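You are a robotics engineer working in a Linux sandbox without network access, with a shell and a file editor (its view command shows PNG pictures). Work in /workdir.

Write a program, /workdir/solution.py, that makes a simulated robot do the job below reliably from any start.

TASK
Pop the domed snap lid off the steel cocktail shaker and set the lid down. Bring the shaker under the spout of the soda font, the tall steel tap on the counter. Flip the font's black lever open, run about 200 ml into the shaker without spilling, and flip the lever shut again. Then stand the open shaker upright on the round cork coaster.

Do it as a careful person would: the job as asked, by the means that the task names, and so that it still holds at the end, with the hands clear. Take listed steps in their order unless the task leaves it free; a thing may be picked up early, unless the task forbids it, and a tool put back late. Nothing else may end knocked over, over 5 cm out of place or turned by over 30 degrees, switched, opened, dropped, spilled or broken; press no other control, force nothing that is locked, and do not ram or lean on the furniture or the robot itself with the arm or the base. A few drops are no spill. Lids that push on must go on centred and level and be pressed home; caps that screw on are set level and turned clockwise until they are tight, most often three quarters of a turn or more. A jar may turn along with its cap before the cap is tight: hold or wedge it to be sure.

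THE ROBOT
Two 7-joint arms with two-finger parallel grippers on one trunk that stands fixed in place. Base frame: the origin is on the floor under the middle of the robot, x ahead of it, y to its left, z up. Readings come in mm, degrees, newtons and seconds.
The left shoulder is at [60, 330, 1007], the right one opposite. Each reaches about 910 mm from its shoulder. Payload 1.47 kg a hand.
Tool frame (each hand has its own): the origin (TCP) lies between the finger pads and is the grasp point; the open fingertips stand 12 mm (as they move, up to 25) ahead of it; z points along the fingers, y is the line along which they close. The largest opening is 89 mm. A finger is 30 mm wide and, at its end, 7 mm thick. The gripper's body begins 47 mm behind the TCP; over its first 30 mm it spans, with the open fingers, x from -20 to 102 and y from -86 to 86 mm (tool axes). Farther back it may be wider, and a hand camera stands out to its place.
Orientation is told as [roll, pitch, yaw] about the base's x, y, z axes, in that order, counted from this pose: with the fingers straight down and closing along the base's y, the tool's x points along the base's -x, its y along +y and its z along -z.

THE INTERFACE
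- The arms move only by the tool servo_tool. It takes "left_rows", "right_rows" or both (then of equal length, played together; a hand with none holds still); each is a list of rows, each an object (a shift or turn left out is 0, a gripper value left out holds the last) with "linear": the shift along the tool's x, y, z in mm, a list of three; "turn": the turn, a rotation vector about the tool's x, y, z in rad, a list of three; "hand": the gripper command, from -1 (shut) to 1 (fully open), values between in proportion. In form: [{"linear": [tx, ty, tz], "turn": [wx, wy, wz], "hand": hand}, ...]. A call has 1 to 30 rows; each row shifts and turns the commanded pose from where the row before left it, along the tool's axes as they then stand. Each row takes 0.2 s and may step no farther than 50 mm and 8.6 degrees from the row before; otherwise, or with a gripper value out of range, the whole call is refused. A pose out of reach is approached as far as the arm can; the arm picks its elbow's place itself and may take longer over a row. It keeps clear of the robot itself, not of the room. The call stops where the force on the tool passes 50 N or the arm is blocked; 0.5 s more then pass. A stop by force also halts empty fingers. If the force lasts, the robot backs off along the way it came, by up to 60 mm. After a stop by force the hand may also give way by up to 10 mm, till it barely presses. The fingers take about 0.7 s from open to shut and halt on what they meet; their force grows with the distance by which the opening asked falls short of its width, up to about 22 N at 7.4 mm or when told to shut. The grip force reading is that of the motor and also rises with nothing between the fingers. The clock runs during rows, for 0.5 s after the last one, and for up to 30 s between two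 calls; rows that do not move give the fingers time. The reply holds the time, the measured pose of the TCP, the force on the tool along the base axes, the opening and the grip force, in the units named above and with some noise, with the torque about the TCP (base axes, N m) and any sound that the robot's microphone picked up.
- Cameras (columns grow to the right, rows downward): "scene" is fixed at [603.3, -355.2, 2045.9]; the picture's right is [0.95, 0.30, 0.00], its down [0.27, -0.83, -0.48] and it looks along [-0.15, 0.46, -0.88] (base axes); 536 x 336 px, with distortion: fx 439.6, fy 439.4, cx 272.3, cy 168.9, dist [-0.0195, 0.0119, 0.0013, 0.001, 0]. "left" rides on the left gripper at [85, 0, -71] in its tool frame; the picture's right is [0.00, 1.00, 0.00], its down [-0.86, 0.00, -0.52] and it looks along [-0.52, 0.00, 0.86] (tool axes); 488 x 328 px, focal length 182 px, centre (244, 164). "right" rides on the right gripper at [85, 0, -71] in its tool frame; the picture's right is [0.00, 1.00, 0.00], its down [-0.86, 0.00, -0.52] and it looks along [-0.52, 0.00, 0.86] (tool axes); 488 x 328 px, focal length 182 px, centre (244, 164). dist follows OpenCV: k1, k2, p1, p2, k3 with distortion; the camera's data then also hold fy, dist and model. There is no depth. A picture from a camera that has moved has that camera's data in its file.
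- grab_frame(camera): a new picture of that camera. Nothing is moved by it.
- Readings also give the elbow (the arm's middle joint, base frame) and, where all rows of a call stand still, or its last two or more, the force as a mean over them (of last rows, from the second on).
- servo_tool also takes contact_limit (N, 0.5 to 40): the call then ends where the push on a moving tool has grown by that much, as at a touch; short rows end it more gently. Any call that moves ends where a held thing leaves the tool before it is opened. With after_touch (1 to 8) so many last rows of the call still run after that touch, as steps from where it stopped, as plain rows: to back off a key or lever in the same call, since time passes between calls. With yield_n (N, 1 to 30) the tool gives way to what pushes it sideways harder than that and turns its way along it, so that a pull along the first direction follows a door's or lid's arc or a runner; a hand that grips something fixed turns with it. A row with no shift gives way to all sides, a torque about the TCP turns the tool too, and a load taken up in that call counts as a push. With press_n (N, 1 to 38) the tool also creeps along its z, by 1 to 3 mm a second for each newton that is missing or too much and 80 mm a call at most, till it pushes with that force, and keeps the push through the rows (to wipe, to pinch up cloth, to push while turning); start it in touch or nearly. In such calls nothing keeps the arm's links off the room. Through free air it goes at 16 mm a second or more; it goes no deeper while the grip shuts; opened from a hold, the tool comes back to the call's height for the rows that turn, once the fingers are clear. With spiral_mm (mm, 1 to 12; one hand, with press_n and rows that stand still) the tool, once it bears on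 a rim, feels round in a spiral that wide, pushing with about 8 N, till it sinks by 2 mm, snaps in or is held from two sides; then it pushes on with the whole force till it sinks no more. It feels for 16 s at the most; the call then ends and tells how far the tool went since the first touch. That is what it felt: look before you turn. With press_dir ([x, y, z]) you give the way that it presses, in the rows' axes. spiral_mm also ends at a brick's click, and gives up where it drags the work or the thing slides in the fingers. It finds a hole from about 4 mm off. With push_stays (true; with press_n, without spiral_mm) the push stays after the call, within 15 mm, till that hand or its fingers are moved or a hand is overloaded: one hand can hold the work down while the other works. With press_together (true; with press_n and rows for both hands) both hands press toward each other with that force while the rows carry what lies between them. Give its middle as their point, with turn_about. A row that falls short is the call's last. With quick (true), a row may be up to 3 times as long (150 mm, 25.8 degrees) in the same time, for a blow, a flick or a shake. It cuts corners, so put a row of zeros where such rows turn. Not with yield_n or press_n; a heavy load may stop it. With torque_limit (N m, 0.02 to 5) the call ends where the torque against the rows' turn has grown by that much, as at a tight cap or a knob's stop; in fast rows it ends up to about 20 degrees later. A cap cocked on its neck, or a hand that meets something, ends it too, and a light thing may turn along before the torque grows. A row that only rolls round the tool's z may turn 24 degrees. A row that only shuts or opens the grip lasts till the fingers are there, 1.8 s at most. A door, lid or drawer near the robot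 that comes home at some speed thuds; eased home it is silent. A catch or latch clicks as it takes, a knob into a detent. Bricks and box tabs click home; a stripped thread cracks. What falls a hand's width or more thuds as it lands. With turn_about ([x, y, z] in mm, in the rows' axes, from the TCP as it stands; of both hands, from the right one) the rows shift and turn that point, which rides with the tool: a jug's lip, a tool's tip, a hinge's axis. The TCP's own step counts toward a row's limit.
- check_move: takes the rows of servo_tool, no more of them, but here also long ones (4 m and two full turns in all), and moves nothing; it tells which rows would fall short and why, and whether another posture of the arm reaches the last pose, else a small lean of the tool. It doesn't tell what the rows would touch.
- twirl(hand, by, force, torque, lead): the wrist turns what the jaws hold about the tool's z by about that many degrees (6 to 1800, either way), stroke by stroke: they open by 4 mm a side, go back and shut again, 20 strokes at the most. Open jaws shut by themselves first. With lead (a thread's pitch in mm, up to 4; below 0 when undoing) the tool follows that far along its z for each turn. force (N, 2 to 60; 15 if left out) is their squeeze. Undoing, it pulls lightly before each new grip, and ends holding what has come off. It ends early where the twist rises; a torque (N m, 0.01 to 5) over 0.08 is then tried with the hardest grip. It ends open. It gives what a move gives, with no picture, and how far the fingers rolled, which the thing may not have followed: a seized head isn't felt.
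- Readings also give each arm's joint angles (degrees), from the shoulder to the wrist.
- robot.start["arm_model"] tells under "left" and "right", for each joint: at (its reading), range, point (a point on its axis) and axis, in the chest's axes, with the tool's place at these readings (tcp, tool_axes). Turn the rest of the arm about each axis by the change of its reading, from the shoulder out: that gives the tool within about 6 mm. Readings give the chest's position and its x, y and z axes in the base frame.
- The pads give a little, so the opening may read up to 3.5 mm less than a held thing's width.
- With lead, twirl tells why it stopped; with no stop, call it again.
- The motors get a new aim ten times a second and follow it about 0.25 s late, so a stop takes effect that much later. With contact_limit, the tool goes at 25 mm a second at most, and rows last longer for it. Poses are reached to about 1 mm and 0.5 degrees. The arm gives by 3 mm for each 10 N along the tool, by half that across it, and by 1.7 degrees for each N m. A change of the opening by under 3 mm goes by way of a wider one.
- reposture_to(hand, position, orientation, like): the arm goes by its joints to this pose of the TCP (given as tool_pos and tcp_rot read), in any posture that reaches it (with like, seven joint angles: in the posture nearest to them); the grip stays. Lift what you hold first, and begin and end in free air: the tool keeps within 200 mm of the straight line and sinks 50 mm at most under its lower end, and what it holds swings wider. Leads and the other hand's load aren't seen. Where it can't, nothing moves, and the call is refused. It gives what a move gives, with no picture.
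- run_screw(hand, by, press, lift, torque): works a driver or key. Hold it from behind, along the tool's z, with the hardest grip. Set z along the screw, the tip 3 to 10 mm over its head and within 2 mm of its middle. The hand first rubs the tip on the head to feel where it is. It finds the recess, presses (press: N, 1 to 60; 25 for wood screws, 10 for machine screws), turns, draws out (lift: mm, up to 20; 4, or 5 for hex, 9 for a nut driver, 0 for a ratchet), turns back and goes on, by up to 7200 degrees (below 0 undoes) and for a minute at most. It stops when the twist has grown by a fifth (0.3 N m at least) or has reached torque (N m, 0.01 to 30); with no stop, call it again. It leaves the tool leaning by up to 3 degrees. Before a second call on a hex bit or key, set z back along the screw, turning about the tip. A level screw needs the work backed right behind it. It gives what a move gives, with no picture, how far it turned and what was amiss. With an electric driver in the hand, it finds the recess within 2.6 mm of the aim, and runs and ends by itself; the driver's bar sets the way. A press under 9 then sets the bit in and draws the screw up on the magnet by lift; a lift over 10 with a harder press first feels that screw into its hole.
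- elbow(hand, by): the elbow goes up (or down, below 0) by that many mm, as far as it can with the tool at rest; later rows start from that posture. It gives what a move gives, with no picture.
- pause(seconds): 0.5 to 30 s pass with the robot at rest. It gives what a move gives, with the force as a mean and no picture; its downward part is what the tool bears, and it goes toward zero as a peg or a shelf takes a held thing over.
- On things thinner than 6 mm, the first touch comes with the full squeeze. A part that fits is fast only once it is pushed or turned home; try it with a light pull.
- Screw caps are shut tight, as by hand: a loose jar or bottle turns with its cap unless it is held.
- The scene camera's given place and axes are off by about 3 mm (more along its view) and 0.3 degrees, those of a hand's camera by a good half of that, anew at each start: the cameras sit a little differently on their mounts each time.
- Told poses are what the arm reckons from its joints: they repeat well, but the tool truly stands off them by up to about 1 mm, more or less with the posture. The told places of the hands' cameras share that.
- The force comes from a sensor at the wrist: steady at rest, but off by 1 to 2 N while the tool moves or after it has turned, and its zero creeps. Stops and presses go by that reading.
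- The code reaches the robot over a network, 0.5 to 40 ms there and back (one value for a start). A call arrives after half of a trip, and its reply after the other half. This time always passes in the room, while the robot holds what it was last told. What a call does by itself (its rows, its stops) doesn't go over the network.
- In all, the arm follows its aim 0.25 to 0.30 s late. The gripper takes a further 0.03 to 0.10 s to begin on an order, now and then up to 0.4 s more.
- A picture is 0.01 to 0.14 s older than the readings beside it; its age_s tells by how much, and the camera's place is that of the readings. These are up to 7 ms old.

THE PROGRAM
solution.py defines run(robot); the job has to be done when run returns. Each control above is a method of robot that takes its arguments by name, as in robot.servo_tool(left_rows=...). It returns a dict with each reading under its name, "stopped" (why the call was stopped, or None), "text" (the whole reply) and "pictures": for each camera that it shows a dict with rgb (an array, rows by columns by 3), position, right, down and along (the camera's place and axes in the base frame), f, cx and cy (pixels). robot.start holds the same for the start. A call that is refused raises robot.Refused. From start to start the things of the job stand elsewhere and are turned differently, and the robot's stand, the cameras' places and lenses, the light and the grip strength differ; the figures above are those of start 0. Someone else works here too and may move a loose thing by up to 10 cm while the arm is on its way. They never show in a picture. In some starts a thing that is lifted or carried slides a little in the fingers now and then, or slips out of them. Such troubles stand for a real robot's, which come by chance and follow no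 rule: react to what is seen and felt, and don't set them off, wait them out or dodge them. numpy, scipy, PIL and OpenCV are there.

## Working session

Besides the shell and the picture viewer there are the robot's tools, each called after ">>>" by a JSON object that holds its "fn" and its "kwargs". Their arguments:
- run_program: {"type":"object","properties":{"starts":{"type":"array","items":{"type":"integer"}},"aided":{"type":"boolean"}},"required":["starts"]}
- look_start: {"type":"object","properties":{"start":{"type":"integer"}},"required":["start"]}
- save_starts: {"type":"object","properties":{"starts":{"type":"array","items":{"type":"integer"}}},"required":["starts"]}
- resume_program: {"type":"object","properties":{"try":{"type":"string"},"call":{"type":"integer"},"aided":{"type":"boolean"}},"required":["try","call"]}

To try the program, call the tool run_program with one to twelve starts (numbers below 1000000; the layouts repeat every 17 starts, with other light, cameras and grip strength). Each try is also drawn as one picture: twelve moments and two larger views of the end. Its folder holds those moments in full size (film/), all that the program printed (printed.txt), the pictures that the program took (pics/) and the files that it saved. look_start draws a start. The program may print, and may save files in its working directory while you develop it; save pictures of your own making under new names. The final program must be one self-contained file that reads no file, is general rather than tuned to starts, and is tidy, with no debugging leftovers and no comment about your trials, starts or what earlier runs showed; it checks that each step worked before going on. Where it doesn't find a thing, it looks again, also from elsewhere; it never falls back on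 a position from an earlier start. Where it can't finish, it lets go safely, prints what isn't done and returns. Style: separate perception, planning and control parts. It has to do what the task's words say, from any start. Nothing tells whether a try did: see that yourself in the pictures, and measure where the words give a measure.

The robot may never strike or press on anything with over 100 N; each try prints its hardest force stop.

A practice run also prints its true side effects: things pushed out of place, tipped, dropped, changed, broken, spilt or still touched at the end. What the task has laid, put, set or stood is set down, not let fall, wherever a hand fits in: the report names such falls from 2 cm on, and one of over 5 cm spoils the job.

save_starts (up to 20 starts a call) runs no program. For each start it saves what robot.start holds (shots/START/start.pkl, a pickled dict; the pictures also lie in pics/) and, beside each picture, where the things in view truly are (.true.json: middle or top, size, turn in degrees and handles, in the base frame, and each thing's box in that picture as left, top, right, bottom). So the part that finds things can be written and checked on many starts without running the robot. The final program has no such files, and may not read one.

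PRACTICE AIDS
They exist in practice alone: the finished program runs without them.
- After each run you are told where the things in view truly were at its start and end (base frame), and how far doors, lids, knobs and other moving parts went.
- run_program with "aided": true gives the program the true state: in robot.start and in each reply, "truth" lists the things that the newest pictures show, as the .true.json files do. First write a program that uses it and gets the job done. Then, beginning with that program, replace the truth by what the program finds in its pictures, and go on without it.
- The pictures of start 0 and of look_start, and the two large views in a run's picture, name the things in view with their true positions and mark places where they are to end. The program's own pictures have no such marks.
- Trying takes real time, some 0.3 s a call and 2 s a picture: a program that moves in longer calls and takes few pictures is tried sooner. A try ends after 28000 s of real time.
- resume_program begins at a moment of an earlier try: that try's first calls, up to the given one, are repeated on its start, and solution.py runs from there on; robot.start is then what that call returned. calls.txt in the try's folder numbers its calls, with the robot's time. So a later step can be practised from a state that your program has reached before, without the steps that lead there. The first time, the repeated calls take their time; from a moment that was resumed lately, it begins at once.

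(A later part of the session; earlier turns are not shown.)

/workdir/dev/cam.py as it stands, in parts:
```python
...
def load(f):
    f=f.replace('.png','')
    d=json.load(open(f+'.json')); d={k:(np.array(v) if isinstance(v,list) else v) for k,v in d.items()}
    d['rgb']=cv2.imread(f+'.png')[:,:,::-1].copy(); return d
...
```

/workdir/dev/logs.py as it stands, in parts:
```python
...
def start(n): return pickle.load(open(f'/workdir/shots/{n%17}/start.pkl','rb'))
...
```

```bash
cd /workdir && cat src/p8* src/p9*
```

```text
# ======================================================================================
# Control: the two hands
# ======================================================================================

TRIES = 4


class Holder:
    """The hand that grips the shaker from the side and carries it upright."""

    def __init__(self, body, scene, planner):
        self.body, self.arm, self.scene, self.planner = body, body.left, scene, planner
        self.seat = None  # the shaker's pose in the tool frame, when the fingers were `width` apart
        self.width = 0.0
        self.sight_error = np.zeros(3)

    @property
    def yaw(self):
        return bearing(self.arm.aim.z)

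    @property
    def holds(self):
        return self.seat is not None and self.arm.width > GRIP_WIDTH - 12

    @property
    def shaker(self):
        return self.arm.pose @ self.seat

    def slipped(self):
        """The shaker tapers, so the fingers move when it slides between them."""
        return abs(self.arm.width - self.width) > 0.25

    def tool_for(self, place, yaw):
        """The tool's pose that has the held shaker upright at `place`."""
        axes = pointing(yaw, np.clip(np.degrees(np.arctan2(-self.seat.z[2], self.seat.z[0])), -4, 30))
        return Pose(place - axes @ self.seat.p, axes)

    def close_in(self, yaw, distances=(STANDOFF, STANDOFF / 2, 0)):
        """Go round the standing shaker, looking on the way, and grip it. False if it isn't where it was."""
        for distance in distances:
            expected = self.scene.shaker
            stop = self.arm.move(side_grip(expected, yaw).backed(distance), touch=TOUCH)
            seen = self.body.sight(self.scene.sight_shaker, "left", "right")
            if stop or not seen or norm(self.scene.shaker - expected) > (25 if distance == STANDOFF else 8):
                return False
            if distance == STANDOFF:
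                self.arm.move(side_grip(self.scene.shaker, yaw).backed(distance), touch=TOUCH)
        if abs(self.arm.grip(0) - GRIP_WIDTH) > 3:
            self.arm.grip(FULL_OPENING)
            return False
        across = unit(level(self.arm.pose.R[:, 1]))
        self.stands_at(self.scene.shaker + across * (across @ (self.arm.pose.p - self.scene.shaker)))
        return True

    def stands_at(self, place):
        """Note that the gripped shaker stands at `place`."""
        self.scene.shaker, self.seat, self.width = place, self.arm.pose.inverse() @ Pose(place), self.arm.width

    def back_off(self):
        """Take the open fingers back, out of the shaker's reach."""
        ahead = (self.scene.shaker - self.arm.aim.p) @ heading(self.yaw)
        self.arm.move(self.arm.aim.backed(np.clip(STANDOFF - ahead, 0, STANDOFF + 20)), speed=80)

    def see_shaker(self):
        """The held shaker's pose in the tool frame, as the hand's camera shows it."""
        for _ in range(2):
            match = find_in_hand(*self.body.look("left"), self.arm.pose, self.arm.width)
            if match.score >= SURE:
                return self.arm.pose.inverse() @ match.pose
        raise Trouble("the open shaker can't be made out in the hand")

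    def calibrate(self):
        """Learn the camera's mounting error while the shaker still sits as it was gripped."""
        self.sight_error = np.clip(self.see_shaker().p - self.seat.p, -6, 6)

    def inspect(self):
        seen = self.see_shaker()
        self.seat, self.width = seen.shifted(-self.sight_error), self.arm.width

    def lift(self):
        """Have the shaker upright at carrying height, whatever it has done in the fingers."""
        for _ in range(2 * TRIES):
            if not self.holds:
                self.regrip(self.scene.footing(self.shaker.p))
            self.inspect()
            askew = angle_between(self.seat.z, side_grip(0 * Z, 0).R[2]) > 7
            slid = abs(self.seat.inverse().p[2] - GRIP_HEIGHT) > 20
            self.arm.move(self.tool_for(self.scene.on_counter(self.shaker.p) + CARRY_HEIGHT * Z, self.yaw), speed=40)
            if self.slipped():
                continue
            if not (askew or slid):
                return
            footing = self.scene.footing(self.shaker.p)
            self.arm.move(self.tool_for(self.scene.on_counter(footing) + CARRY_HEIGHT * Z, self.yaw), touch=TOUCH)
            if self.put_down(footing):
                self.regrip(footing)
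        raise Trouble("the shaker won't stay in the hand")

    def regrip(self, place):
        """Let go of the shaker, which stands at or near `place`, and grip it anew."""
        self.seat, self.scene.shaker = None, place
        self.arm.grip(FULL_OPENING)
        for _ in range(TRIES):
            self.back_off()
            if self.body.sight(self.scene.sight_shaker, "left", "right"):
                self.scene.shaker[2] = self.scene.footing(self.scene.shaker)[2]
                if self.close_in(self.yaw):
                    return
        raise Trouble("the shaker can't be gripped again")

    def carry(self, goal, yaw):
        """Take the shaker over the spot `goal`, minding the grip after every stride."""
        for _ in range(3 * TRIES):
            for place, turn in self.planner.route(self.scene.on_counter(self.shaker.p), self.yaw, goal, yaw):
                if self.arm.move(self.tool_for(place + CARRY_HEIGHT * Z, turn), touch=TOUCH) or self.slipped():
                    break
            else:
                return
            self.lift()
        raise Trouble("the shaker can't be carried on")

    def put_down(self, place):
        """Lower the shaker till it stands on `place`, and open the fingers. False if it stops above."""
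        for _ in range(3):
            touched = self.arm.move(self.tool_for(place - 10 * Z, self.yaw), speed=10, touch=TOUCH)
            if self.holds and self.slipped() and self.scene.shaker_shape is OPEN_SHAKER:
                self.inspect()
            if not self.holds or self.shaker.p[2] < place[2] + (6 if touched else -5):
                self.scene.shaker, self.seat = level(self.shaker.p) + place[2] * Z, None
                self.arm.grip(FULL_OPENING)
                return True
        return False


class Helper:
    """The hand that looks on, pops the lid and works the lever."""

    KNOB_OPENING, KNOB_WIDTHS, LEVER_WIDTHS = 60.0, (28, 42), (15, 29)

    def __init__(self, body, scene, planner):
        self.body, self.arm, self.scene, self.planner = body, body.right, scene, planner
        self.lever_grip = None

    def go(self, goal):
        self.arm.travel(goal, HELPER_POSTURE)

    @property
    def has_lid(self):
        return self.KNOB_WIDTHS[0] < self.arm.width < self.KNOB_WIDTHS[1]

    def take_lid(self, lid):
        """From above, grip the knob of the lid whose underside is at `lid`."""
        grip = self.planner.knob_grip(lid)
        self.arm.move(grip.shifted(45 * Z), opening=self.KNOB_OPENING)
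        if not self.arm.move(grip.shifted(-4 * Z), touch=TOUCH) or self.arm.pose.p[2] < grip.p[2] + 4:
            self.arm.clasp()
        return self.has_lid

    def put_lid_down(self, place):
        """Carry the lid over `place` and lower it till it stands. False if it left the fingers before."""
        grip = self.planner.knob_grip(place)
        if self.arm.aim.p[2] < grip.p[2] + 32:
            self.arm.move(self.arm.aim.shifted((grip.p[2] + 32 - self.arm.aim.p[2]) * Z), speed=40)
        over = Pose(level(grip.p) + self.arm.aim.p[2] * Z, grip.R)
        if self.arm.move(over, speed=120) or self.arm.move(grip.shifted(32 * Z), speed=120) or not self.has_lid:
            return False
        for _ in range(3):
            if self.arm.move(grip.shifted(-10 * Z), speed=15, touch=TOUCH - 1) and self.arm.pose.p[2] < grip.p[2] + 22:
                break
        return self.has_lid

    def rise(self):
        """Open the fingers and lift them clear."""
        self.arm.grip(self.KNOB_OPENING)
        height = max(self.arm.aim.p[2] + 40, self.scene.height + 290)
        self.arm.move(Pose(level(self.arm.aim.p) + height * Z, self.arm.aim.R))
        self.arm.grip(FULL_OPENING)

    def face_lever(self):
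        """Wait in front of the lever, and place the font more exactly from there."""
        self.go(self.planner.lever_grip().backed(STANDOFF))
        if not self.body.sight(self.scene.sight_font, "right", "left"):
            raise Trouble("the font can't be made out from close by")

    def take_lever(self, angle=0.0):
        """Grip the lever, which stands open by `angle`."""
        for _ in range(TRIES):
            grip = self.planner.lever_turned(self.planner.lever_grip(), angle)
            self.arm.move(grip.backed(STANDOFF), opening=FULL_OPENING)
            if not self.arm.move(grip, touch=TOUCH) and self.LEVER_WIDTHS[0] < self.arm.clasp() < self.LEVER_WIDTHS[1]:
                self.lever_grip = self.planner.lever_turned(self.arm.aim, -angle)
                return
            self.leave_lever()
            self.face_lever()
        raise Trouble("the lever can't be gripped")

    def flip(self, start, end):
        """Turn the gripped lever from one angle to another. Returns the time at which that was done."""
        self.arm.play([self.planner.lever_turned(self.lever_grip, angle) for angle in np.linspace(start, end, 6)[1:]])
        return self.body.time

    def leave_lever(self):
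        self.lever_grip = None
        self.arm.grip(FULL_OPENING)
        self.arm.move(self.arm.aim.backed(STANDOFF))

    def see_lever_shut(self):
        """Look at the lever, and shut it if it isn't."""
        for _ in range(TRIES):
            angle = lever_angle(self.scene.font, self.body.look("right", "left"))
            if angle < 6:
                return
            self.take_lever(angle)
            self.flip(angle, LEVER_SHUT)
            self.leave_lever()
        raise Trouble("the lever won't shut")


# ======================================================================================
# Control: the job
# ======================================================================================

WANTED, SHORT = 200.0, 35.0  # ml: the amount, and how much less of it calls for more
FLOW = 36.0  # ml a second, counted from the end of one flip to the end of the other
ML_PER_NEWTON = 102.0
CALL_TIME, FLIP_TIME = 0.5, 1.55  # what a call adds to a pause, and how long a flip takes


class Job:
    def __init__(self, robot):
        self.body = Body(robot)
        self.scene = self.planner = self.holder = self.helper = None

    def steps(self):
        return [("find the shaker, the font and the coaster", self.survey),
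                ("grip the shaker", self.grip_shaker),
                ("pop the lid off and set it down", self.remove_lid),
                ("bring the shaker under the spout", self.bring_to_spout),
                ("run the soda and shut the lever", self.fill),
                ("stand the shaker on the coaster", self.serve)]

    def survey(self):
        body = self.body
        views = list(body.start_views().values())
        for holder_pose, helper_pose in LOOKOUTS:
            body.right.swing(helper_pose, HELPER_POSTURE)
            body.left.swing(holder_pose, HOLDER_POSTURE)
            newest = body.look(*CAMERAS)
            views += newest
            scene = Scene(views, newest)
            if not scene.missing:
                self.scene, self.planner = scene, Planner(scene, body.left.model, body.right.model)
                self.holder, self.helper = Holder(body, scene, self.planner), Helper(body, scene, self.planner)
                return
        raise Trouble("not found: " + ", ".join(scene.missing))

    def look_around(self, sight):
        """Take the helper to its lookouts until `sight` finds its thing."""
        for _, pose in LOOKOUTS:
            self.helper.go(pose)
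            if sight(self.body.look(*CAMERAS)):
                return True
        return False

    def grip_shaker(self):
        scene, holder, arm = self.scene, self.holder, self.body.left
        for _ in range(TRIES + 1):
            self.helper.go(self.planner.overhead(scene.shaker))
            if not (self.body.sight(scene.sight_shaker, "left", "right")
                    or self.look_around(lambda views: scene.sight_shaker(views, 3 * STRAY))):
                raise Trouble("the shaker is nowhere to be seen")
            yaw, expected = self.planner.holding_yaw(scene.shaker, GRIP_SLANT), scene.shaker
            if not arm.swing(*self.planner.hover(yaw)):
                raise Trouble("the shaker is out of reach")
            if self.body.sight(scene.sight_shaker, "left", "right") and norm(scene.shaker - expected) < 25:
                if holder.close_in(yaw):
                    return
                holder.back_off()
                arm.move(Pose(level(arm.aim.p) + (scene.height + GRIP_HEIGHT + HOVER + 10) * Z, arm.aim.R))
        raise Trouble("the shaker can't be gripped")

    def remove_lid(self):
        scene, holder, helper = self.scene, self.holder, self.helper
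        for attempt in range(TRIES):
            place = self.planner.lid_place(holder.yaw)
            lifted = self.pop_lid(attempt == 0) if scene.lid is None else helper.take_lid(scene.lid)
            set_down = lifted and helper.put_lid_down(place)
            last_place = scene.on_counter(helper.arm.pose.p)
            helper.rise()
            if set_down:
                scene.lid = place
                helper.go(self.planner.overhead(place))
                if self.body.sight(scene.sight_lid, "right"):
                    break
            if not self.find_lid(last_place):
                break
        else:
            raise Trouble("the lid can't be got off and down")
        scene.shaker_shape = OPEN_SHAKER
        holder.calibrate()

    def pop_lid(self, measure):
        """Pull the lid off the held shaker. With `measure`, the touch on its dome gives the counter's height."""
        scene, holder, arm = self.scene, self.holder, self.helper.arm
        if not self.helper.take_lid(scene.shaker + LID_SEAT * Z):
            return False
        seated = arm.pose
        if measure:
            scene.correct_height(seated.p[2] - KNOB_GRIP - LID_SEAT)
            holder.stands_at(scene.on_counter(scene.shaker))
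        arm.move(seated.shifted(32 * Z), speed=20)
        if holder.arm.width < holder.width - 3:
            arm.move(seated, speed=20)
            return False
        return self.helper.has_lid

    def find_lid(self, place):
        """Look where the lid has got to. True if it is upright, on the shaker or on the counter."""
        scene, views = self.scene, []
        self.helper.go(self.planner.overhead(scene.shaker))
        views += self.body.look("right")
        if refine(LID, Pose(scene.shaker + LID_SEAT * Z), views).score > 2 * SURE:
            scene.lid = None
            return True
        for pose in self.planner.overhead(place), self.planner.aslant(place):
            self.helper.go(pose)
            views += self.body.look("right")
        covers = [shaker_hull(Pose(scene.shaker)), scene.coaster + (COASTER_RADIUS + 5) * heading(np.arange(0.0, 360, 30))]
        match = find_fallen_lid([view.behind(covers) for view in views + self.body.look("scene")], place)
        print("fallen lid", match.pose.p.round(), match.pose.z.round(2), match.score)
        scene.lid = scene.on_counter(match.pose.apply(30 * Z))
        return match.pose.z[2] > 0.9

    def bring_to_spout(self):
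        scene, holder = self.scene, self.holder
        self.helper.face_lever()
        yaw = self.planner.holding_yaw(scene.font.p, FONT_SLANT, holder.arm.joints)
        holder.lift()
        holder.carry(scene.font.p - ENTRY * heading(yaw), yaw)
        holder.lift()
        self.body.sight(scene.sight_font, "right", "left")
        self.centre_under_spout(yaw)

    def centre_under_spout(self, yaw):
        scene, holder = self.scene, self.holder
        for _ in range(TRIES):
            holder.carry(scene.font.p, yaw)
            holder.inspect()
            mouth = holder.shaker.apply(TIN_HEIGHT * Z)
            if norm(level(mouth - scene.font.p)) < 10 and abs(holder.shaker.p[2] - scene.height - CARRY_HEIGHT) < 6:
                return
            holder.lift()
        raise Trouble("the shaker's mouth can't be brought under the spout")

    def weigh(self, seconds):
        """What the holder bears over so many seconds, as ml of water."""
        return -self.body.call("pause", seconds=seconds)["left_mean force"][2] * ML_PER_NEWTON

    def run_soda(self, amount, weight):
        """Open the lever for about `amount` ml; shut it early if the weight doesn't grow. Returns the amount."""
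        opened = self.helper.flip(0, LEVER_OPEN)
        try:
            shut_at = opened + amount / FLOW - FLIP_TIME
            if shut_at - self.body.time > 3.5 and self.weigh(2.0) < weight + 15 and not self.holder.slipped():
                shut_at = opened
            rest = shut_at - self.body.time - CALL_TIME
            if rest > 0 and self.holder.holds:
                self.weigh(max(rest, 0.5))
        finally:
            shut = self.helper.flip(LEVER_OPEN, LEVER_SHUT)
        return (shut - opened) * FLOW

    def fill(self):
        holder, helper = self.holder, self.helper
        helper.take_lever()
        filled = 0.0
        for _ in range(TRIES + 2):
            before = self.weigh(12)
            if not holder.slipped():
                timed = self.run_soda(WANTED - filled, before)
                weighed = self.weigh(12) - before
                print("timed", round(timed), "weighed", round(weighed))
                filled += weighed if weighed < timed - 2 * SHORT and not holder.slipped() else timed
            if filled > WANTED - SHORT:
                break
            if holder.slipped():
                holder.lift()
                self.centre_under_spout(holder.yaw)
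        helper.leave_lever()
        helper.see_lever_shut()
        if filled <= WANTED - SHORT:
            raise Trouble(f"only about {filled:.0f} ml have run")

    def sight_coaster(self):
        """Find the coaster, which the shaker may partly hide."""
        shaker = self.holder.shaker if self.holder.holds else Pose(self.scene.shaker)

        def sight(views):
            return self.scene.sight_coaster([view.behind([shaker_hull(shaker)]) for view in views])

        if not (self.body.sight(sight, "right") or self.look_around(sight)):
            raise Trouble("the coaster is nowhere to be seen")
        return self.scene.coaster

    def serve(self):
        scene, holder, helper = self.scene, self.holder, self.helper
        holder.lift()
        holder.carry(scene.font.p - ENTRY * heading(holder.yaw), holder.yaw)
        for _ in range(TRIES + 1):
            helper.go(self.planner.aslant(scene.coaster))
            coaster = self.sight_coaster()
            holder.carry(coaster, self.planner.holding_yaw(coaster, GRIP_SLANT, holder.arm.joints))
            holder.lift()
            if norm(self.sight_coaster() - scene.on_counter(holder.shaker.p)) > 6:
                continue
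            if not holder.put_down(scene.coaster + COASTER_THICKNESS * Z):
                holder.lift()
                continue
            holder.back_off()
            if not self.body.sight(scene.sight_shaker, "left", "right"):
                raise Trouble("the shaker isn't seen standing")
            if norm(level(scene.shaker - self.sight_coaster())) < 12:
                holder.arm.move(holder.arm.aim.shifted(HOVER * Z))
                return
            holder.regrip(scene.shaker)
            holder.lift()
        raise Trouble("the shaker can't be set on the coaster")

    def let_go(self):
        """Put down what is held, where it can stand, and take the hands away."""
        holder, helper = self.holder, self.helper
        if helper is None:
            return
        if helper.lever_grip is not None:
            helper.leave_lever()
        elif helper.has_lid:
            helper.arm.move(helper.arm.aim.shifted(-250 * Z), touch=TOUCH)
            helper.rise()
        if holder.holds:
            footing = self.scene.footing(holder.shaker.p)
            holder.arm.move(holder.arm.aim.shifted(level(footing - holder.shaker.p)), touch=TOUCH)
            holder.put_down(footing)
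        holder.arm.grip(FULL_OPENING)
        holder.back_off()


def run(robot):
    job = Job(robot)
    steps = job.steps()
    for number, (_, step) in enumerate(steps):
        try:
            step()
        except (Trouble, robot.Refused) as trouble:
            job.let_go()
            print(f"Stopped: {trouble}. Not done: " + "; ".join(name for name, _ in steps[number:]) + ".")
            return
    print("Done: the filled shaker stands on the coaster.")
```

```bash
cd /workdir && for f in dev/ed.py dev/dv.py dev/rec.py dev/trace.py dev/calls.py dev/w5.py dev/w2.py; do echo "## $f"; cat $f; done
```

```text
## dev/ed.py
def sub(p,*pairs):
    s=open('/workdir/src/'+p).read()
    for a,b in pairs:
        assert s.count(a)==1,(p,a,s.count(a))
        s=s.replace(a,b)
    open('/workdir/src/'+p,'w').write(s)
def between(p,a,b,new):
    s=open('/workdir/src/'+p).read()
    assert s.count(a)==1,(a,s.count(a))
    i=s.index(a); j=s.index(b,i+1) if b else len(s)
    open('/workdir/src/'+p,'w').write(s[:i]+new+s[j:])
## dev/dv.py
import sys,glob; sys.path.insert(0,'/workdir/dev')
from logs import *; from mont import mont
for f in sorted(glob.glob('/workdir/src/p[0-4]*.py')): exec(compile(open(f).read(),f,'exec'))
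def draw(view,items,scale=3,crop=None,pad=15,gamma=0.75):
    im=(255*(view.rgb[:,:,::-1]/255)**gamma).astype(np.uint8); px=[]
    for sh,pose in items: px.append(view.project(sh.template(pose,view)[0]))
    P=np.vstack(px); h,w=im.shape[:2]; P=P[(P[:,0]>0)&(P[:,0]<w)&(P[:,1]>0)&(P[:,1]<h)]
    x0,y0,x1,y1=0,0,w,h
    if crop and len(P):
        x0,y0=np.maximum(P.min(0)-pad,0).astype(int); x1,y1=np.minimum(P.max(0)+pad,[w,h]).astype(int); scale=min(crop[0]/(x1-x0),crop[1]/(y1-y0))
    im=cv2.resize(im[y0:y1,x0:x1],None,fx=scale,fy=scale,interpolation=cv2.INTER_CUBIC)
    for p in P: cv2.circle(im,tuple(int(v) for v in ((p-[x0,y0]+.5)*scale-.5).round()),1,(0,255,0),-1)
    return im
def tr(e,name):
    t=[t for t in e['truth'] if t['name']==name]; return t[0] if t else None
def base(e,name):
    t=tr(e,name); return None if t is None else np.array([*t['centre'][:2],t['foot_top_z'][0]])
def get(L,tag,cam): return [e for e in L if e['tag']==tag and e['cam']==cam][0]
def fontpos(n):
    import json
    c=[t for t in json.load(open(f'/workdir/shots/{n%17}/pics/000_scene.true.json'))['things'] if t['name']=='coaster'][0]['centre']
    return np.array([c[0]+380,c[1]+10,900.])
for f in sorted(glob.glob('/workdir/src/p[5-8]*.py')): exec(compile(open(f).read(),f,'exec'))
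def unpack(o):
    o=dict(o); o['pictures']={c:{**p,'rgb':cv2.imdecode(p['rgb'],1)} for c,p in o['pictures'].items()}; return o
class Fake:
    class Refused(Exception): pass
    def __init__(s,st): s.start=st
def recviews(d):
    "start views, then every grabbed view: (index, camera, View, reply)"
    log=pickle.load(open(d+'/rec.pkl','rb')); b=Body(Fake(unpack(log[0][2]))); out=[(0,c,v,b.robot.start) for c,v in b.start_views().items()]
    for i,(n,k,o) in enumerate(log[1:],1):
        if isinstance(o,str): continue
        o=unpack(o); b.readings.update(o)
        if n=='grab_frame': out.append((i,k['camera'],b.view(k['camera'],o['pictures'][k['camera']]),dict(b.readings)))
    return out
def logview(n,e):
    b=Body(Fake(start(n))); b.readings.update(e['state']); return b.view(e['cam'],e['pic'])
def masked(v):
    im=v.rgb[:,:,::-1].astype(np.uint8).copy(); c,_=cv2.findContours((v.clear<.5).astype(np.uint8),cv2.RETR_LIST,cv2.CHAIN_APPROX_NONE); cv2.drawContours(im,c,-1,(0,0,255),1); return im
## dev/rec.py


import pickle as _pk
class _Rec:
    def __init__(s,r): s._r=r; s.start=r.start; s.Refused=r.Refused; s.log=[('start',{},s._pack(r.start))]
    def _pack(s,o):
        o=dict(o); o['pictures']={c:{**p,'rgb':cv2.imencode('.png',p['rgb'])[1]} for c,p in (o.get('pictures') or {}).items()}; return o
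    def __getattr__(s,n):
        def f(**k):
            try: o=getattr(s._r,n)(**k)
            except s.Refused as e: s.log.append((n,k,str(e))); print('REFUSED',n,e); raise
            s.log.append((n,k,s._pack(o))); return o
        return f
_run=run
def run(robot):
    r=_Rec(robot)
    try: _run(r)
    finally: _pk.dump(r.log,open('rec.pkl','wb'))
## dev/trace.py


# ---- dev trace (to trace.txt)
_T=[]
def _f(v):
    if isinstance(v,Pose): return f"P({np.round(v.p,1).tolist()} z{np.round(v.z,2).tolist()})"
    if isinstance(v,Match): return f"M({_f(v.pose)},{v.score:.2f})"
    if isinstance(v,np.ndarray): return str(np.round(v,1).tolist()) if v.size<8 else 'arr'
    if isinstance(v,float): return f"{v:.1f}"
    if isinstance(v,(list,tuple)): return '['+','.join(map(_f,v[:4]))+']'
    if isinstance(v,(int,str,bool,np.bool_,type(None))): return str(v)[:90]
    return type(v).__name__
_D=[0]; _B=[None]
def _wrap(owner,name):
    fn=owner[name] if isinstance(owner,dict) else getattr(owner,name)
    def g(*a,**k):
        if isinstance(a[0],Job): _B[0]=a[0].body
        i=len(_T); _T.append(''); _D[0]+=1; r='EXC'; n0=len(_B[0].robot.log)-1 if _B[0] else 0
        try: r=fn(*a,**k); return r
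        finally:
            _D[0]-=1; b=_B[0]
            _T[i]=f"{'  '*_D[0]}{name}({','.join(map(_f,a[0 if isinstance(owner,dict) else 1:]))}) -> {_f(r)}  #{n0}-{len(b.robot.log)-1} t{b.time:.0f} w{b.left.width}/{b.right.width}"
    if isinstance(owner,dict): owner[name]=g
    else: setattr(owner,name,g)
for _c in (Job,Holder,Helper):
    for _n,_v in list(vars(_c).items()):
        if callable(_v) and _n[0]!='_' and _n not in('steps','slipped','tool_for'): _wrap(_c,_n)
for _n in ('holding_yaw','lid_place'): _wrap(Planner,_n)
for _n in ('find_near','find_coaster','find_font','find_in_hand','lever_angle','find_fallen_lid'):
    if _n in globals(): _wrap(globals(),_n)
_play=Arm.play
def _p(s,*a,**k):
    r=_play(s,*a,**k)
    if r: _T.append(f"{'  '*_D[0]}STOP {s.side} {r[:100]} at {_f(s.pose)} F{s.force.tolist()} #{len(s.body.robot.log)-1}")
    h=[l for l in s.body.readings['text'].split('\n') if l.startswith('heard')]
    if h: _T.append(f"{'  '*_D[0]}{h}")
    return r
Arm.play=_p
_run2=run
def run(robot):
    try: _run2(robot)
    finally: open('trace.txt','w').write('\n'.join(_T)+'\n')
## dev/calls.py
import pickle,sys,numpy as np
log=pickle.load(open(sys.argv[1]+'/rec.pkl','rb')); a,b=int(sys.argv[2]),int(sys.argv[3])
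for i,(n,k,o) in list(enumerate(log))[a:b+1]:
    if isinstance(o,str): print(i,n,o); continue
    if n=='grab_frame': print(i,'look',k['camera'],[(t['name'][-6:],t['centre'],t.get('tilt')) for t in o.get('truth',[]) if t['name'] in('cocktail shaker','shaker lid','coaster')]); continue
    hs=[h for h in('left','right') if h+'_rows' in k or k.get('hand')==h] or ['left']
    h=hs[0]
    print(i,n[:5],h,o['time'],o[h+'_tool_pos'],o[h+'_tcp_rot'],'F',o[h+'_contact_force'],'w',o['left_width'],o['right_width'],(o['stopped'] or '')[:60],[l for l in o['text'].split('\n') if l.startswith('heard')],[(t['name'][-3:],t['centre'],t.get('tilt')) for t in o.get('truth',[]) if t['name'] in('cocktail shaker','shaker lid')] if len(sys.argv)>4 else '')
## dev/w5.py
exec(open('/workdir/dev/dv.py').read())
np.set_printoptions(suppress=True,precision=2,linewidth=200); ims=[]
ring=heading(np.arange(0.,360,30))
V=[v.behind([shaker_hull(Pose([359,70,902.])),np.array([330,-130,902])+55*ring]) for i,c,v,o in recviews('runs/013_start13') if i in(35,37,39,40)]
m=find_fallen_lid(V,np.array([272,-28,902.])); print(m.pose.p,m.pose.z,m.score)
best=[]
for yaw in range(0,360,30):
    rest=Pose(0*Z).turned(125*Y).turned(yaw*Z); rest=rest.shifted(np.array([324,-24,932])-29.5*rest.z)
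    best.append(refine(LID,rest,V,turns=[2*Z],pivot=30*Z))
t=best_of(best); print(t.pose.apply(29.5*Z),t.pose.z,t.score,[round(b.score,2) for b in best])
for v in V:
    print(view_scores(LID,m.pose,v,np.zeros((1,6)),1).T,view_scores(LID,t.pose,v,np.zeros((1,6)),1).T)
ims=[draw(v,[(LID,p)],crop=(400,400),pad=15) for p in(m.pose,t.pose) for v in V]
mont(ims,'view/m.png',4,1)
## dev/w2.py
exec(open('/workdir/dev/dv.py').read())
import time,os
np.set_printoptions(suppress=True,precision=0,linewidth=200); ims=[]
for n in(4,7,11,12,13,16):
    F=fontpos(n); d=F-[710,-20,900]
    R=recviews(f'runs/011_start{n}'); V=[v for _,_,v,_ in R]; b=Body(Fake(R[0][3])); t=time.time()
    sc=Scene(V,V[3:]); P=Planner(sc,b.left.model,b.right.model); t=time.time()
    yaw=P.holding_yaw(sc.shaker,GRIP_SLANT); hov,q=P.hover(yaw); lid=P.lid_place(yaw); sc.lid=lid
    L=b.left.model; q0,s0=L.follow(q,[side_grip(sc.shaker,yaw).backed(110),side_grip(sc.shaker,yaw)])
    yf=P.holding_yaw(sc.font.p,FONT_SLANT,q0); ent=sc.font.p-ENTRY*heading(yf)
    r1=P.route(sc.shaker,yaw,ent,yf)+P.route(ent,yf,sc.font.p,yf); q1,s1=L.follow(q0,[side_grip(p+31*Z,y) for p,y in r1])
    yc=P.holding_yaw(sc.coaster,GRIP_SLANT,q1); r2=P.route(sc.font.p,yf,ent,yf)+P.route(ent,yf,sc.coaster,yc); q2,s2=L.follow(q1,[side_grip(p+31*Z,y) for p,y in r2]+[side_grip(sc.coaster,yc).backed(110)])
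    lg=P.lever_grip(); a=P.aslant(sc.coaster); H=b.right.model
    print(n,d,'yaws %.0f %.0f %.0f'%(yaw,yf,yc),'strain %.2f %.2f %.2f'%(s0,s1,s2),'lid',lid-d,'lever',lg.rpy(),'aslant',a.p-sc.coaster,a.rpy(),H.posture(a,HELPER_POSTURE)[0],q2,round(time.time()-t,1))
    M=sc.map; im=np.dstack([M.bare*150+M.top*50,M.bare*150+M.top*50,sc.obstacles()*255]).astype(np.uint8)
    for p,y in r1+r2:
        i,j=M.grid.cell(p); cv2.circle(im,(int(j),int(i)),1,(255,255,255),-1)
    for p,y in ((sc.shaker,yaw),(sc.font.p,yf),(sc.coaster,yc)):
        for bk,r in HAND_DISCS:
            i,j=M.grid.cell(p-bk*heading(y)); cv2.circle(im,(int(j),int(i)),int(r/5),(0,255,255),1)
    ims.append(im[::-1,::-1].copy())
mont(ims,'view/m.png',3,2.2)
```

View /workdir/start0/pics/000_scene.png

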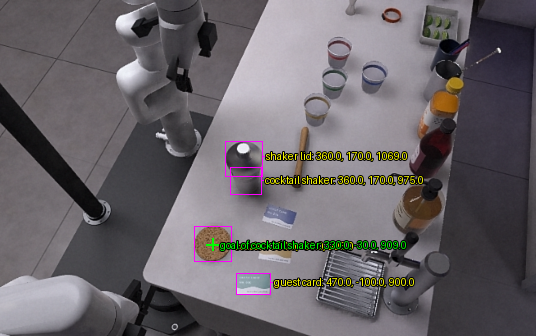

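```bash
cd /workdir && ls runs/013_start13 runs/013_start13/film | head -40; cat runs/013_start13/trace.txt | cut -c1-200 | head -120
```

```text
runs/013_start13:
calls.txt
film
film.png
pics
printed.txt
rec.pkl
solution.py
trace.txt

runs/013_start13/film:
00_0s.png
01_16s.png
02_35s.png
03_54s.png
04_69s.png
05_80s.png
06_100s.png
07_114s.png
08_136s.png
09_177s.png
10_198s.png
11_230s.png
survey() -> None  #0-7 t7 w88.9/88.9
  find_coaster([View,View,View,View],[Grid,Grid,Grid,Grid]) -> M(P([333.5, -128.5, 899.5] z[0.0, 0.0, 1.0]),0.58)  #7-7 t7 w88.9/88.9
  find_font([View,View,View],Grid) -> M(P([711.5, -119.0, 899.5] z[0.0, 0.0, 1.0]),0.40)  #7-7 t7 w88.9/88.9
grip_shaker() -> None  #7-25 t37 w77.7/88.9
  go(P([350.1, 57.8, 1224.1] z[0.34, 0.46, -0.82])) -> None  #7-8 t16 w88.9/88.9
  find_near(Shape,[360.4, 71.6, 899.5],[View,View],140.0) -> M(P([358.9, 70.1, 899.5] z[0.0, 0.0, 1.0]),0.53)  #10-10 t16 w88.9/88.9
  holding_yaw([358.9, 70.1, 899.5],55.0) -> -96.0  #10-10 t16 w88.9/88.9
  find_near(Shape,[358.9, 70.1, 899.5],[View,View],140.0) -> M(P([358.9, 70.1, 899.5] z[0.0, 0.0, 1.0]),0.53)  #14-14 t20 w88.9/88.9
  close_in(-96.0) -> True  #14-25 t37 w77.7/88.9
    find_near(Shape,[358.9, 70.1, 899.5],[View,View],140.0) -> M(P([359.5, 70.1, 899.5] z[0.0, 0.0, 1.0]),0.58)  #17-17 t27 w88.9/88.9
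    find_near(Shape,[359.5, 70.1, 899.5],[View,View],140.0) -> M(P([359.0, 70.0, 899.5] z[0.0, 0.0, 1.0]),0.56)  #21-21 t32 w88.9/88.9
    find_near(Shape,[359.0, 70.0, 899.5],[View,View],140.0) -> M(P([359.0, 70.0, 899.5] z[0.0, 0.0, 1.0]),0.54)  #24-24 t35 w88.9/88.9
    stands_at([359.1, 70.0, 899.5]) -> None  #25-25 t37 w77.7/88.9
remove_lid() -> None  #25-41 t57 w77.7/88.9
  lid_place(-96.0) -> [275.0, -25.0, 899.5]  #25-25 t37 w77.7/88.9
  pop_lid(True) -> True  #25-29 t46 w77.7/36.1
    take_lid([359.1, 70.0, 1040.5]) -> True  #25-28 t43 w77.7/36.1
    stands_at([359.1, 70.0, 901.6]) -> None  #28-28 t43 w77.7/36.1
    ['heard: pop']
  put_lid_down([275.0, -25.0, 899.5]) -> False  #29-30 t48 w77.7/0.0
    STOP right stopped in row 7 (right hand): the held thing left the tool; the commanded pose is now the measured  at P([272.1, -28.6, 1139.3] z[0.34, 0.47, -0.82]) F[0.2, 0.1, -0.3] #30
    ['heard: thud']
  rise() -> None  #30-33 t51 w77.7/88.9
  find_lid([272.1, -28.6, 901.6]) -> False  #33-40 t57 w77.7/88.9
    go(P([348.8, 56.2, 1226.2] z[0.34, 0.46, -0.82])) -> None  #33-34 t52 w77.7/88.9
    go(P([262.2, -42.7, 1226.2] z[0.33, 0.47, -0.82])) -> None  #35-36 t54 w77.7/88.9
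    go(P([326.8, -146.6, 1191.6] z[-0.3, 0.64, -0.71])) -> None  #37-38 t57 w77.7/88.9
    find_fallen_lid([View,View,View,View],[272.1, -28.6, 901.6]) -> M(P([383.9, 66.7, 960.6] z[0.0, 0.0, -1.0]),0.60)  #40-40 t57 w77.7/88.9
  calibrate() -> None  #40-41 t57 w77.7/88.9
    see_shaker() -> P([-73.8, 0.7, 7.3] z[1.0, -0.0, -0.08])  #40-41 t57 w77.7/88.9
      find_in_hand(View,P([359.1, 71.9, 974.6] z[-0.1, -0.99, -0.09]),77.7) -> M(P([357.9, 71.1, 900.5] z[0.0, -0.01, 1.0]),0.62)  #41-41 t57 w77.7/88.9
bring_to_spout() -> None  #41-99 t136 w76.3/88.9
  face_lever() -> None  #41-44 t67 w77.7/88.9
    go(P([661.4, -143.7, 1300.9] z[0.91, 0.22, -0.34])) -> None  #41-42 t67 w77.7/88.9
  holding_yaw([708.0, -120.0, 901.6],20.0,[100.9, 25.3, -101.6, 151.1, 94.7, 110.6, -146.5]) -> -64.8  #44-44 t67 w77.7/88.9
  lift() -> None  #44-46 t69 w77.7/88.9
    inspect() -> None  #44-45 t67 w77.7/88.9
      see_shaker() -> P([-73.8, 0.8, 7.3] z[1.0, 0.0, -0.08])  #44-45 t67 w77.7/88.9
        find_in_hand(View,P([359.2, 71.9, 974.6] z[-0.1, -0.99, -0.09]),77.7) -> M(P([358.0, 71.1, 900.5] z[0.0, -0.01, 1.0]),0.61)  #45-45 t67 w77.7/88.9
  carry([644.0, 15.7, 901.6],-64.8) -> None  #46-87 t124 w76.3/88.9
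    lift() -> None  #47-71 t99 w76.8/88.9
      inspect() -> None  #47-48 t71 w80.1/88.9
        see_shaker() -> P([-97.3, -0.3, 11.7] z[0.99, 0.0, -0.12])  #47-48 t71 w80.1/88.9
          find_in_hand(View,P([381.1, 85.1, 1005.0] z[-0.07, -0.99, -0.08]),80.1) -> M(P([380.7, 81.1, 907.1] z[0.01, 0.04, 1.0]),0.62)  #48-48 t71 w80.1/88.9
      inspect() -> None  #49-50 t73 w84.5/88.9
        see_shaker() -> P([-123.2, -0.8, 19.9] z[0.98, -0.0, -0.22])  #49-50 t73 w84.5/88.9
          find_in_hand(View,P([380.5, 81.0, 1029.6] z[-0.06, -0.99, -0.12]),84.5) -> M(P([380.5, 76.3, 904.9] z[0.01, 0.1, 0.99]),0.57)  #50-50 t73 w84.5/88.9
      put_down([380.7, 73.8, 901.6]) -> True  #52-54 t80 w88.9/88.9
        STOP left stopped in row 15 (left hand): the force on the tool changed by as much as was asked; the commanded  at P([379.4, 68.6, 1030.7] z[-0.06, -0.97, -0.22]) F[-0.2, -0.1, -0.3] #53
      regrip([380.7, 73.8, 901.6]) -> None  #54-69 t97 w76.8/88.9
        back_off() -> None  #55-56 t84 w88.9/88.9
        find_near(Shape,[380.7, 73.8, 901.6],[View,View],140.0) -> M(P([386.7, 93.3, 901.6] z[0.0, 0.0, 1.0]),0.44)  #58-58 t84 w88.9/88.9
        close_in(-93.8) -> True  #58-69 t97 w76.8/88.9
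          find_near(Shape,[386.7, 93.3, 901.6],[View,View],140.0) -> M(P([386.7, 94.2, 901.6] z[0.0, 0.0, 1.0]),0.49)  #61-61 t88 w88.9/88.9
          find_near(Shape,[386.7, 94.2, 901.6],[View,View],140.0) -> M(P([387.2, 94.1, 901.6] z[0.0, 0.0, 1.0]),0.45)  #65-65 t92 w88.9/88.9
          find_near(Shape,[387.2, 94.1, 901.6],[View,View],140.0) -> M(P([386.3, 92.6, 901.6] z[0.0, 0.0, 1.0]),0.32)  #68-68 t95 w88.9/88.9
          stands_at([386.6, 92.6, 901.6]) -> None  #69-69 t97 w76.8/88.9
      inspect() -> None  #69-70 t97 w76.8/88.9
        see_shaker() -> P([-75.7, 1.5, 10.8] z[1.0, 0.0, -0.08])  #69-70 t97 w76.8/88.9
          find_in_hand(View,P([386.9, 96.3, 976.8] z[-0.07, -0.99, -0.09]),76.8) -> M(P([385.5, 92.2, 900.4] z[-0.0, -0.0, 1.0]),0.56)  #70-70 t97 w76.8/88.9
    lift() -> None  #74-76 t105 w76.3/88.9
      inspect() -> None  #74-75 t104 w76.3/88.9
        see_shaker() -> P([-72.5, 0.5, 9.3] z[1.0, 0.0, -0.09])  #74-75 t104 w76.3/88.9
          find_in_hand(View,P([449.1, 65.2, 1008.4] z[0.07, -0.99, -0.09]),76.3) -> M(P([449.0, 62.3, 935.4] z[-0.0, -0.0, 1.0]),0.63)  #75-75 t104 w76.3/88.9
  lift() -> None  #87-89 t125 w76.3/88.9
    inspect() -> None  #87-88 t124 w76.3/88.9
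      see_shaker() -> P([-72.3, -1.0, 7.7] z[1.0, 0.0, -0.08])  #87-88 t124 w76.3/88.9
        find_in_hand(View,P([641.4, 19.4, 1005.3] z[0.42, -0.9, -0.09]),76.3) -> M(P([643.2, 18.9, 932.6] z[-0.0, -0.01, 1.0]),0.58)  #88-88 t124 w76.3/88.9
  centre_under_spout(-64.8) -> None  #91-99 t136 w76.3/88.9
    carry([708.5, -120.0, 901.6],-64.8) -> None  #91-98 t136 w76.3/88.9
    inspect() -> None  #98-99 t136 w76.3/88.9
      see_shaker() -> P([-72.5, 0.0, 10.3] z[1.0, 0.0, -0.09])  #98-99 t136 w76.3/88.9
        find_in_hand(View,P([704.3, -117.7, 1005.1] z[0.42, -0.9, -0.08]),76.3) -> M(P([706.3, -121.8, 932.0] z[-0.0, 0.01, 1.0]),0.61)  #99-99 t136 w76.3/88.9
fill() -> None  #99-112 t180 w76.3/88.9
  take_lever() -> None  #99-102 t144 w76.3/22.9
  weigh(12) -> 190.7  #102-103 t157 w76.3/22.9
  run_soda(200.0,190.7) -> 216.0  #103-107 t164 w76.3/22.9
    flip(0,39.5) -> 158.4  #103-104 t158 w76.3/22.9
    weigh(2.0) -> 273.4  #104-105 t161 w76.3/22.9
    weigh(1.0) -> 349.9  #105-106 t162 w76.3/22.9
    flip(39.5,-1.5) -> 164.4  #106-107 t164 w76.3/22.9
  weigh(12) -> 402.9  #107-108 t177 w76.3/22.9
  leave_lever() -> None  #108-110 t180 w76.3/88.9
  see_lever_shut() -> None  #110-112 t180 w76.3/88.9
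    lever_angle(P([708.5, -120.0, 901.6] z[0.0, 0.0, 1.0]),[View,View]) -> 1.0  #112-112 t180 w76.3/88.9
serve() -> None  #112-147 t230 w88.9/88.9
  lift() -> None  #112-114 t182 w76.3/88.9
    inspect() -> None  #112-113 t180 w76.3/88.9
      see_shaker() -> P([-72.5, 0.3, 10.3] z[1.0, 0.0, -0.09])  #112-113 t180 w76.3/88.9
        find_in_hand(View,P([703.9, -117.9, 1004.6] z[0.42, -0.9, -0.08]),76.3) -> M(P([705.6, -122.1, 931.5] z[-0.0, 0.01, 1.0]),0.61)  #113-113 t180 w76.3/88.9
  carry([644.5, 15.7, 901.6],-64.8) -> None  #114-121 t193 w76.3/88.9
  go(P([348.0, -257.7, 1191.6] z[-0.08, 0.7, -0.71])) -> None  #121-122 t196 w76.3/88.9
  sight_coaster() -> [331.5, -134.0, 901.6]  #122-123 t196 w76.3/88.9
    find_coaster([View],[Grid]) -> M(P([331.5, -134.0, 901.6] z[0.0, 0.0, 1.0]),0.69)  #123-123 t196 w76.3/88.9
  holding_yaw([331.5, -134.0, 901.6],55.0,[69.6, 36.5, -64.7, 117.2, 132.0, 81.2, -126.4]) -> -134.7  #123-123 t196 w76.3/88.9
  carry([331.5, -134.0, 901.6],-134.7) -> None  #123-137 t220 w76.3/88.9
  lift() -> None  #137-139 t222 w76.3/88.9
    inspect() -> None  #137-138 t220 w76.3/88.9
      see_shaker() -> P([-73.1, 0.3, 9.3] z[0.99, 0.0, -0.13])  #137-138 t220 w76.3/88.9
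        find_in_hand(View,P([333.9, -129.5, 1003.7] z[-0.7, -0.71, -0.09]),76.3) -> M(P([331.9, -131.4, 930.0] z[0.02, 0.03, 1.0]),0.63)  #138-138 t220 w76.3/88.9
  sight_coaster() -> [331.0, -132.0, 901.6]  #139-140 t222 w76.3/88.9
    find_coaster([View],[Grid]) -> M(P([331.0, -132.0, 901.6] z[0.0, 0.0, 1.0]),0.68)  #140-140 t222 w76.3/88.9
  put_down([331.0, -132.0, 907.6]) -> True  #140-142 t226 w88.9/88.9
    STOP left stopped in row 13 (left hand): the force on the tool changed by as much as was asked; the commanded  at P([331.3, -130.6, 983.7] z[-0.69, -0.71, -0.13]) F[-0.1, -0.3, -2.5] #141
  back_off() -> None  #142-143 t228 w88.9/88.9
  find_near(Shape,[330.8, -131.6, 907.6],[View,View],140.0) -> M(P([334.4, -129.5, 907.6] z[0.0, 0.0, 1.0]),0.43)  #145-145 t228 w88.9/88.9
  sight_coaster() -> [330.5, -132.5, 901.6]  #145-146 t228 w88.9/88.9
    find_coaster([View],[Grid]) -> M(P([330.5, -132.5, 901.6] z[0.0, 0.0, 1.0]),0.73)  #146-146 t228 w88.9/88.9
```

```bash
cd /workdir && grep -l "left the tool" runs/*/printed.txt runs/*/trace.txt runs/*/calls.txt 2>/dev/null; grep -h "left the tool" runs/*/printed.txt runs/*/trace.txt 2>/dev/null| cut -c1-260; python3 - <<'E'
import pickle
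s=pickle.load(open('shots/0/start.pkl','rb'))
print(s['arm_model']['right']['range'], s['arm_model']['right']['at'])
E
python3 dev/calls.py runs/013_start13 26 42 t | cut -c1-330
```

```text
runs/009_start4/printed.txt
runs/010_start10/printed.txt
runs/010_start8/printed.txt
runs/013_start13/trace.txt
STOPPED stopped in row 5 (right hand): the held thing left the tool; the commanded pose is now the measured one
["right joints allow a turn about the tool's z of: [200.0, -150.0]", 'stopped in row 5 (right hand): the held thing left the tool; the commanded pose is now the measured one']
["right joints allow a turn about the tool's z of: [200.0, -150.0]", 'stopped in row 5 (right hand): the held thing left the tool; the commanded pose is now the measured one']
STOPPED stopped in row 4 (left hand): the held thing left the tool; the commanded pose is now the measured one
["left joints allow a turn about the tool's z of: [90.0, -360.0]", 'stopped in row 4 (left hand): the held thing left the tool; the commanded pose is now the measured one']
EVENT 100.9 left cocktail shaker [782. -51. 969.] [771. -43. 953.] rel [-52.  10. -21.] [-64.  10.  -7.] tilt 81 stopped in row 4 (left hand): the held thing left the tool; the commanded pose is now the measured one []
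STOPPED stopped in row 7 (right hand): the held thing left the tool; the commanded pose is now the measured one
["right joints allow a turn about the tool's z of: [200.0, -160.0]", 'stopped in row 7 (right hand): the held thing left the tool; the commanded pose is now the measured one']
EVENT 25.6 right shaker lid [ 360.  170. 1096.] [399.  92. 932.] rel [-20.  -0.  37.] [-115.  -49.  170.] tilt 125 stopped in row 7 (right hand): the held thing left the tool; the commanded pose is now the measured one []
["right joints allow a turn about the tool's z of: [200.0, -160.0]", 'stopped in row 7 (right hand): the held thing left the tool; the commanded pose is now the measured one']
    STOP right stopped in row 7 (right hand): the held thing left the tool; the commanded pose is now the measured  at P([272.1, -28.6, 1139.3] z[0.34, 0.47, -0.82]) F[0.2, 0.1, -0.3] #30
[[-175.0, 175.0], [-116.0, 118.0], [-175.0, 175.0], [-3.0, 181.0], [-175.0, 175.0], [-95.0, 178.0], [-175.0, 175.0]] [80.25, -48.05, -32.39, 97.68, -28.08, 122.21, -138.6]
26 servo right 38.5 [356.3, 66.0, 1150.2] [0.0, 34.9, -126.7] F [-0.3, -0.3, 0.1] w 77.7 60.1  [] [('ker', [359.0, 70.0, 975.0], 0), ('lid', [359.0, 70.0, 1070.0], 0)]
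27 servo right 41.2 [355.9, 65.9, 1101.7] [0.1, 35.0, -126.7] F [0.8, 0.1, -0.6] w 77.7 60.1  [] [('ker', [359.0, 70.0, 975.0], 0), ('lid', [359.0, 70.0, 1070.0], 0)]
28 servo right 43.1 [355.8, 66.3, 1107.6] [0.0, 35.3, -126.6] F [-2.9, -0.5, 8.1] w 77.7 36.1  [] [('ker', [359.0, 70.0, 975.0], 0), ('lid', [360.0, 70.0, 1070.0], 0)]
29 servo right 45.5 [355.8, 65.8, 1133.7] [0.0, 34.9, -126.6] F [0.4, 0.3, -0.7] w 77.7 36.1  ['heard: pop'] [('ker', [359.0, 70.0, 975.0], 0), ('lid', [360.0, 70.0, 1096.0], 0)]
30 servo right 47.5 [272.1, -28.6, 1139.3] [0.1, 35.2, -125.7] F [0.2, 0.1, -0.3] w 77.7 0.0 stopped in row 7 (right hand): the held thing left the tool; ['heard: thud'] [('ker', [359.0, 70.0, 975.0], 0), ('lid', [346.0, -62.0, 932.0], 125)]
31 servo right 48.7 [272.2, -28.6, 1139.4] [0.1, 35.2, -125.7] F [0.0, 0.3, -0.3] w 77.7 60.1  [] [('ker', [359.0, 70.0, 975.0], 0), ('lid', [331.0, -29.0, 932.0], 125)]
32 servo right 49.8 [271.9, -29.1, 1191.6] [0.0, 35.2, -125.7] F [0.6, 0.7, -0.3] w 77.7 60.1  [] [('ker', [359.0, 70.0, 975.0], 0), ('lid', [324.0, -24.0, 932.0], 125)]
33 servo right 51.0 [271.9, -29.1, 1191.5] [0.0, 35.2, -125.7] F [0.7, 0.1, -0.5] w 77.7 88.9  [] [('ker', [359.0, 70.0, 975.0], 0), ('lid', [324.0, -24.0, 932.0], 125)]
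34 servo right 52.5 [349.0, 55.9, 1226.9] [0.0, 34.9, -126.7] F [0.6, 0.0, -0.2] w 77.7 88.9  [] [('ker', [359.0, 70.0, 975.0], 0), ('lid', [324.0, -24.0, 932.0], 125)]
35 look right [('shaker', [359.0, 70.0, 975.0], 0), ('oaster', [330.0, -132.0, 903.0], 0), ('er lid', [324.0, -24.0, 932.0], 125)]
36 servo right 54.3 [262.4, -42.5, 1226.5] [0.1, 35.1, -125.3] F [0.6, 0.2, -0.5] w 77.7 88.9  [] [('ker', [359.0, 70.0, 975.0], 0), ('lid', [324.0, -24.0, 932.0], 125)]
37 look right [('shaker', [359.0, 70.0, 975.0], 0), ('oaster', [330.0, -132.0, 903.0], 0), ('er lid', [324.0, -24.0, 932.0], 125)]
38 servo right 56.7 [327.4, -146.9, 1191.6] [0.0, 45.0, -64.9] F [0.2, 0.4, 0.6] w 77.7 88.9  [] [('ker', [359.0, 70.0, 975.0], 0), ('lid', [324.0, -24.0, 932.0], 125)]
39 look right [('shaker', [359.0, 70.0, 975.0], 0), ('oaster', [330.0, -132.0, 903.0], 0), ('er lid', [324.0, -24.0, 932.0], 125)]
40 look scene [('shaker', [359.0, 70.0, 975.0], 0), ('oaster', [330.0, -132.0, 903.0], 0), ('er lid', [324.0, -24.0, 932.0], 125)]
41 look left [('shaker', [359.0, 70.0, 975.0], 0), ('oaster', [330.0, -132.0, 903.0], 0), ('er lid', [324.0, -24.0, 932.0], 125)]
42 servo right 66.8 [661.7, -143.1, 1300.4] [-0.3, 69.9, -166.7] F [0.4, 0.4, -0.5] w 77.7 88.9  [] [('ker', [359.0, 70.0, 975.0], 0), ('lid', [324.0, -24.0, 932.0], 125)]
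```

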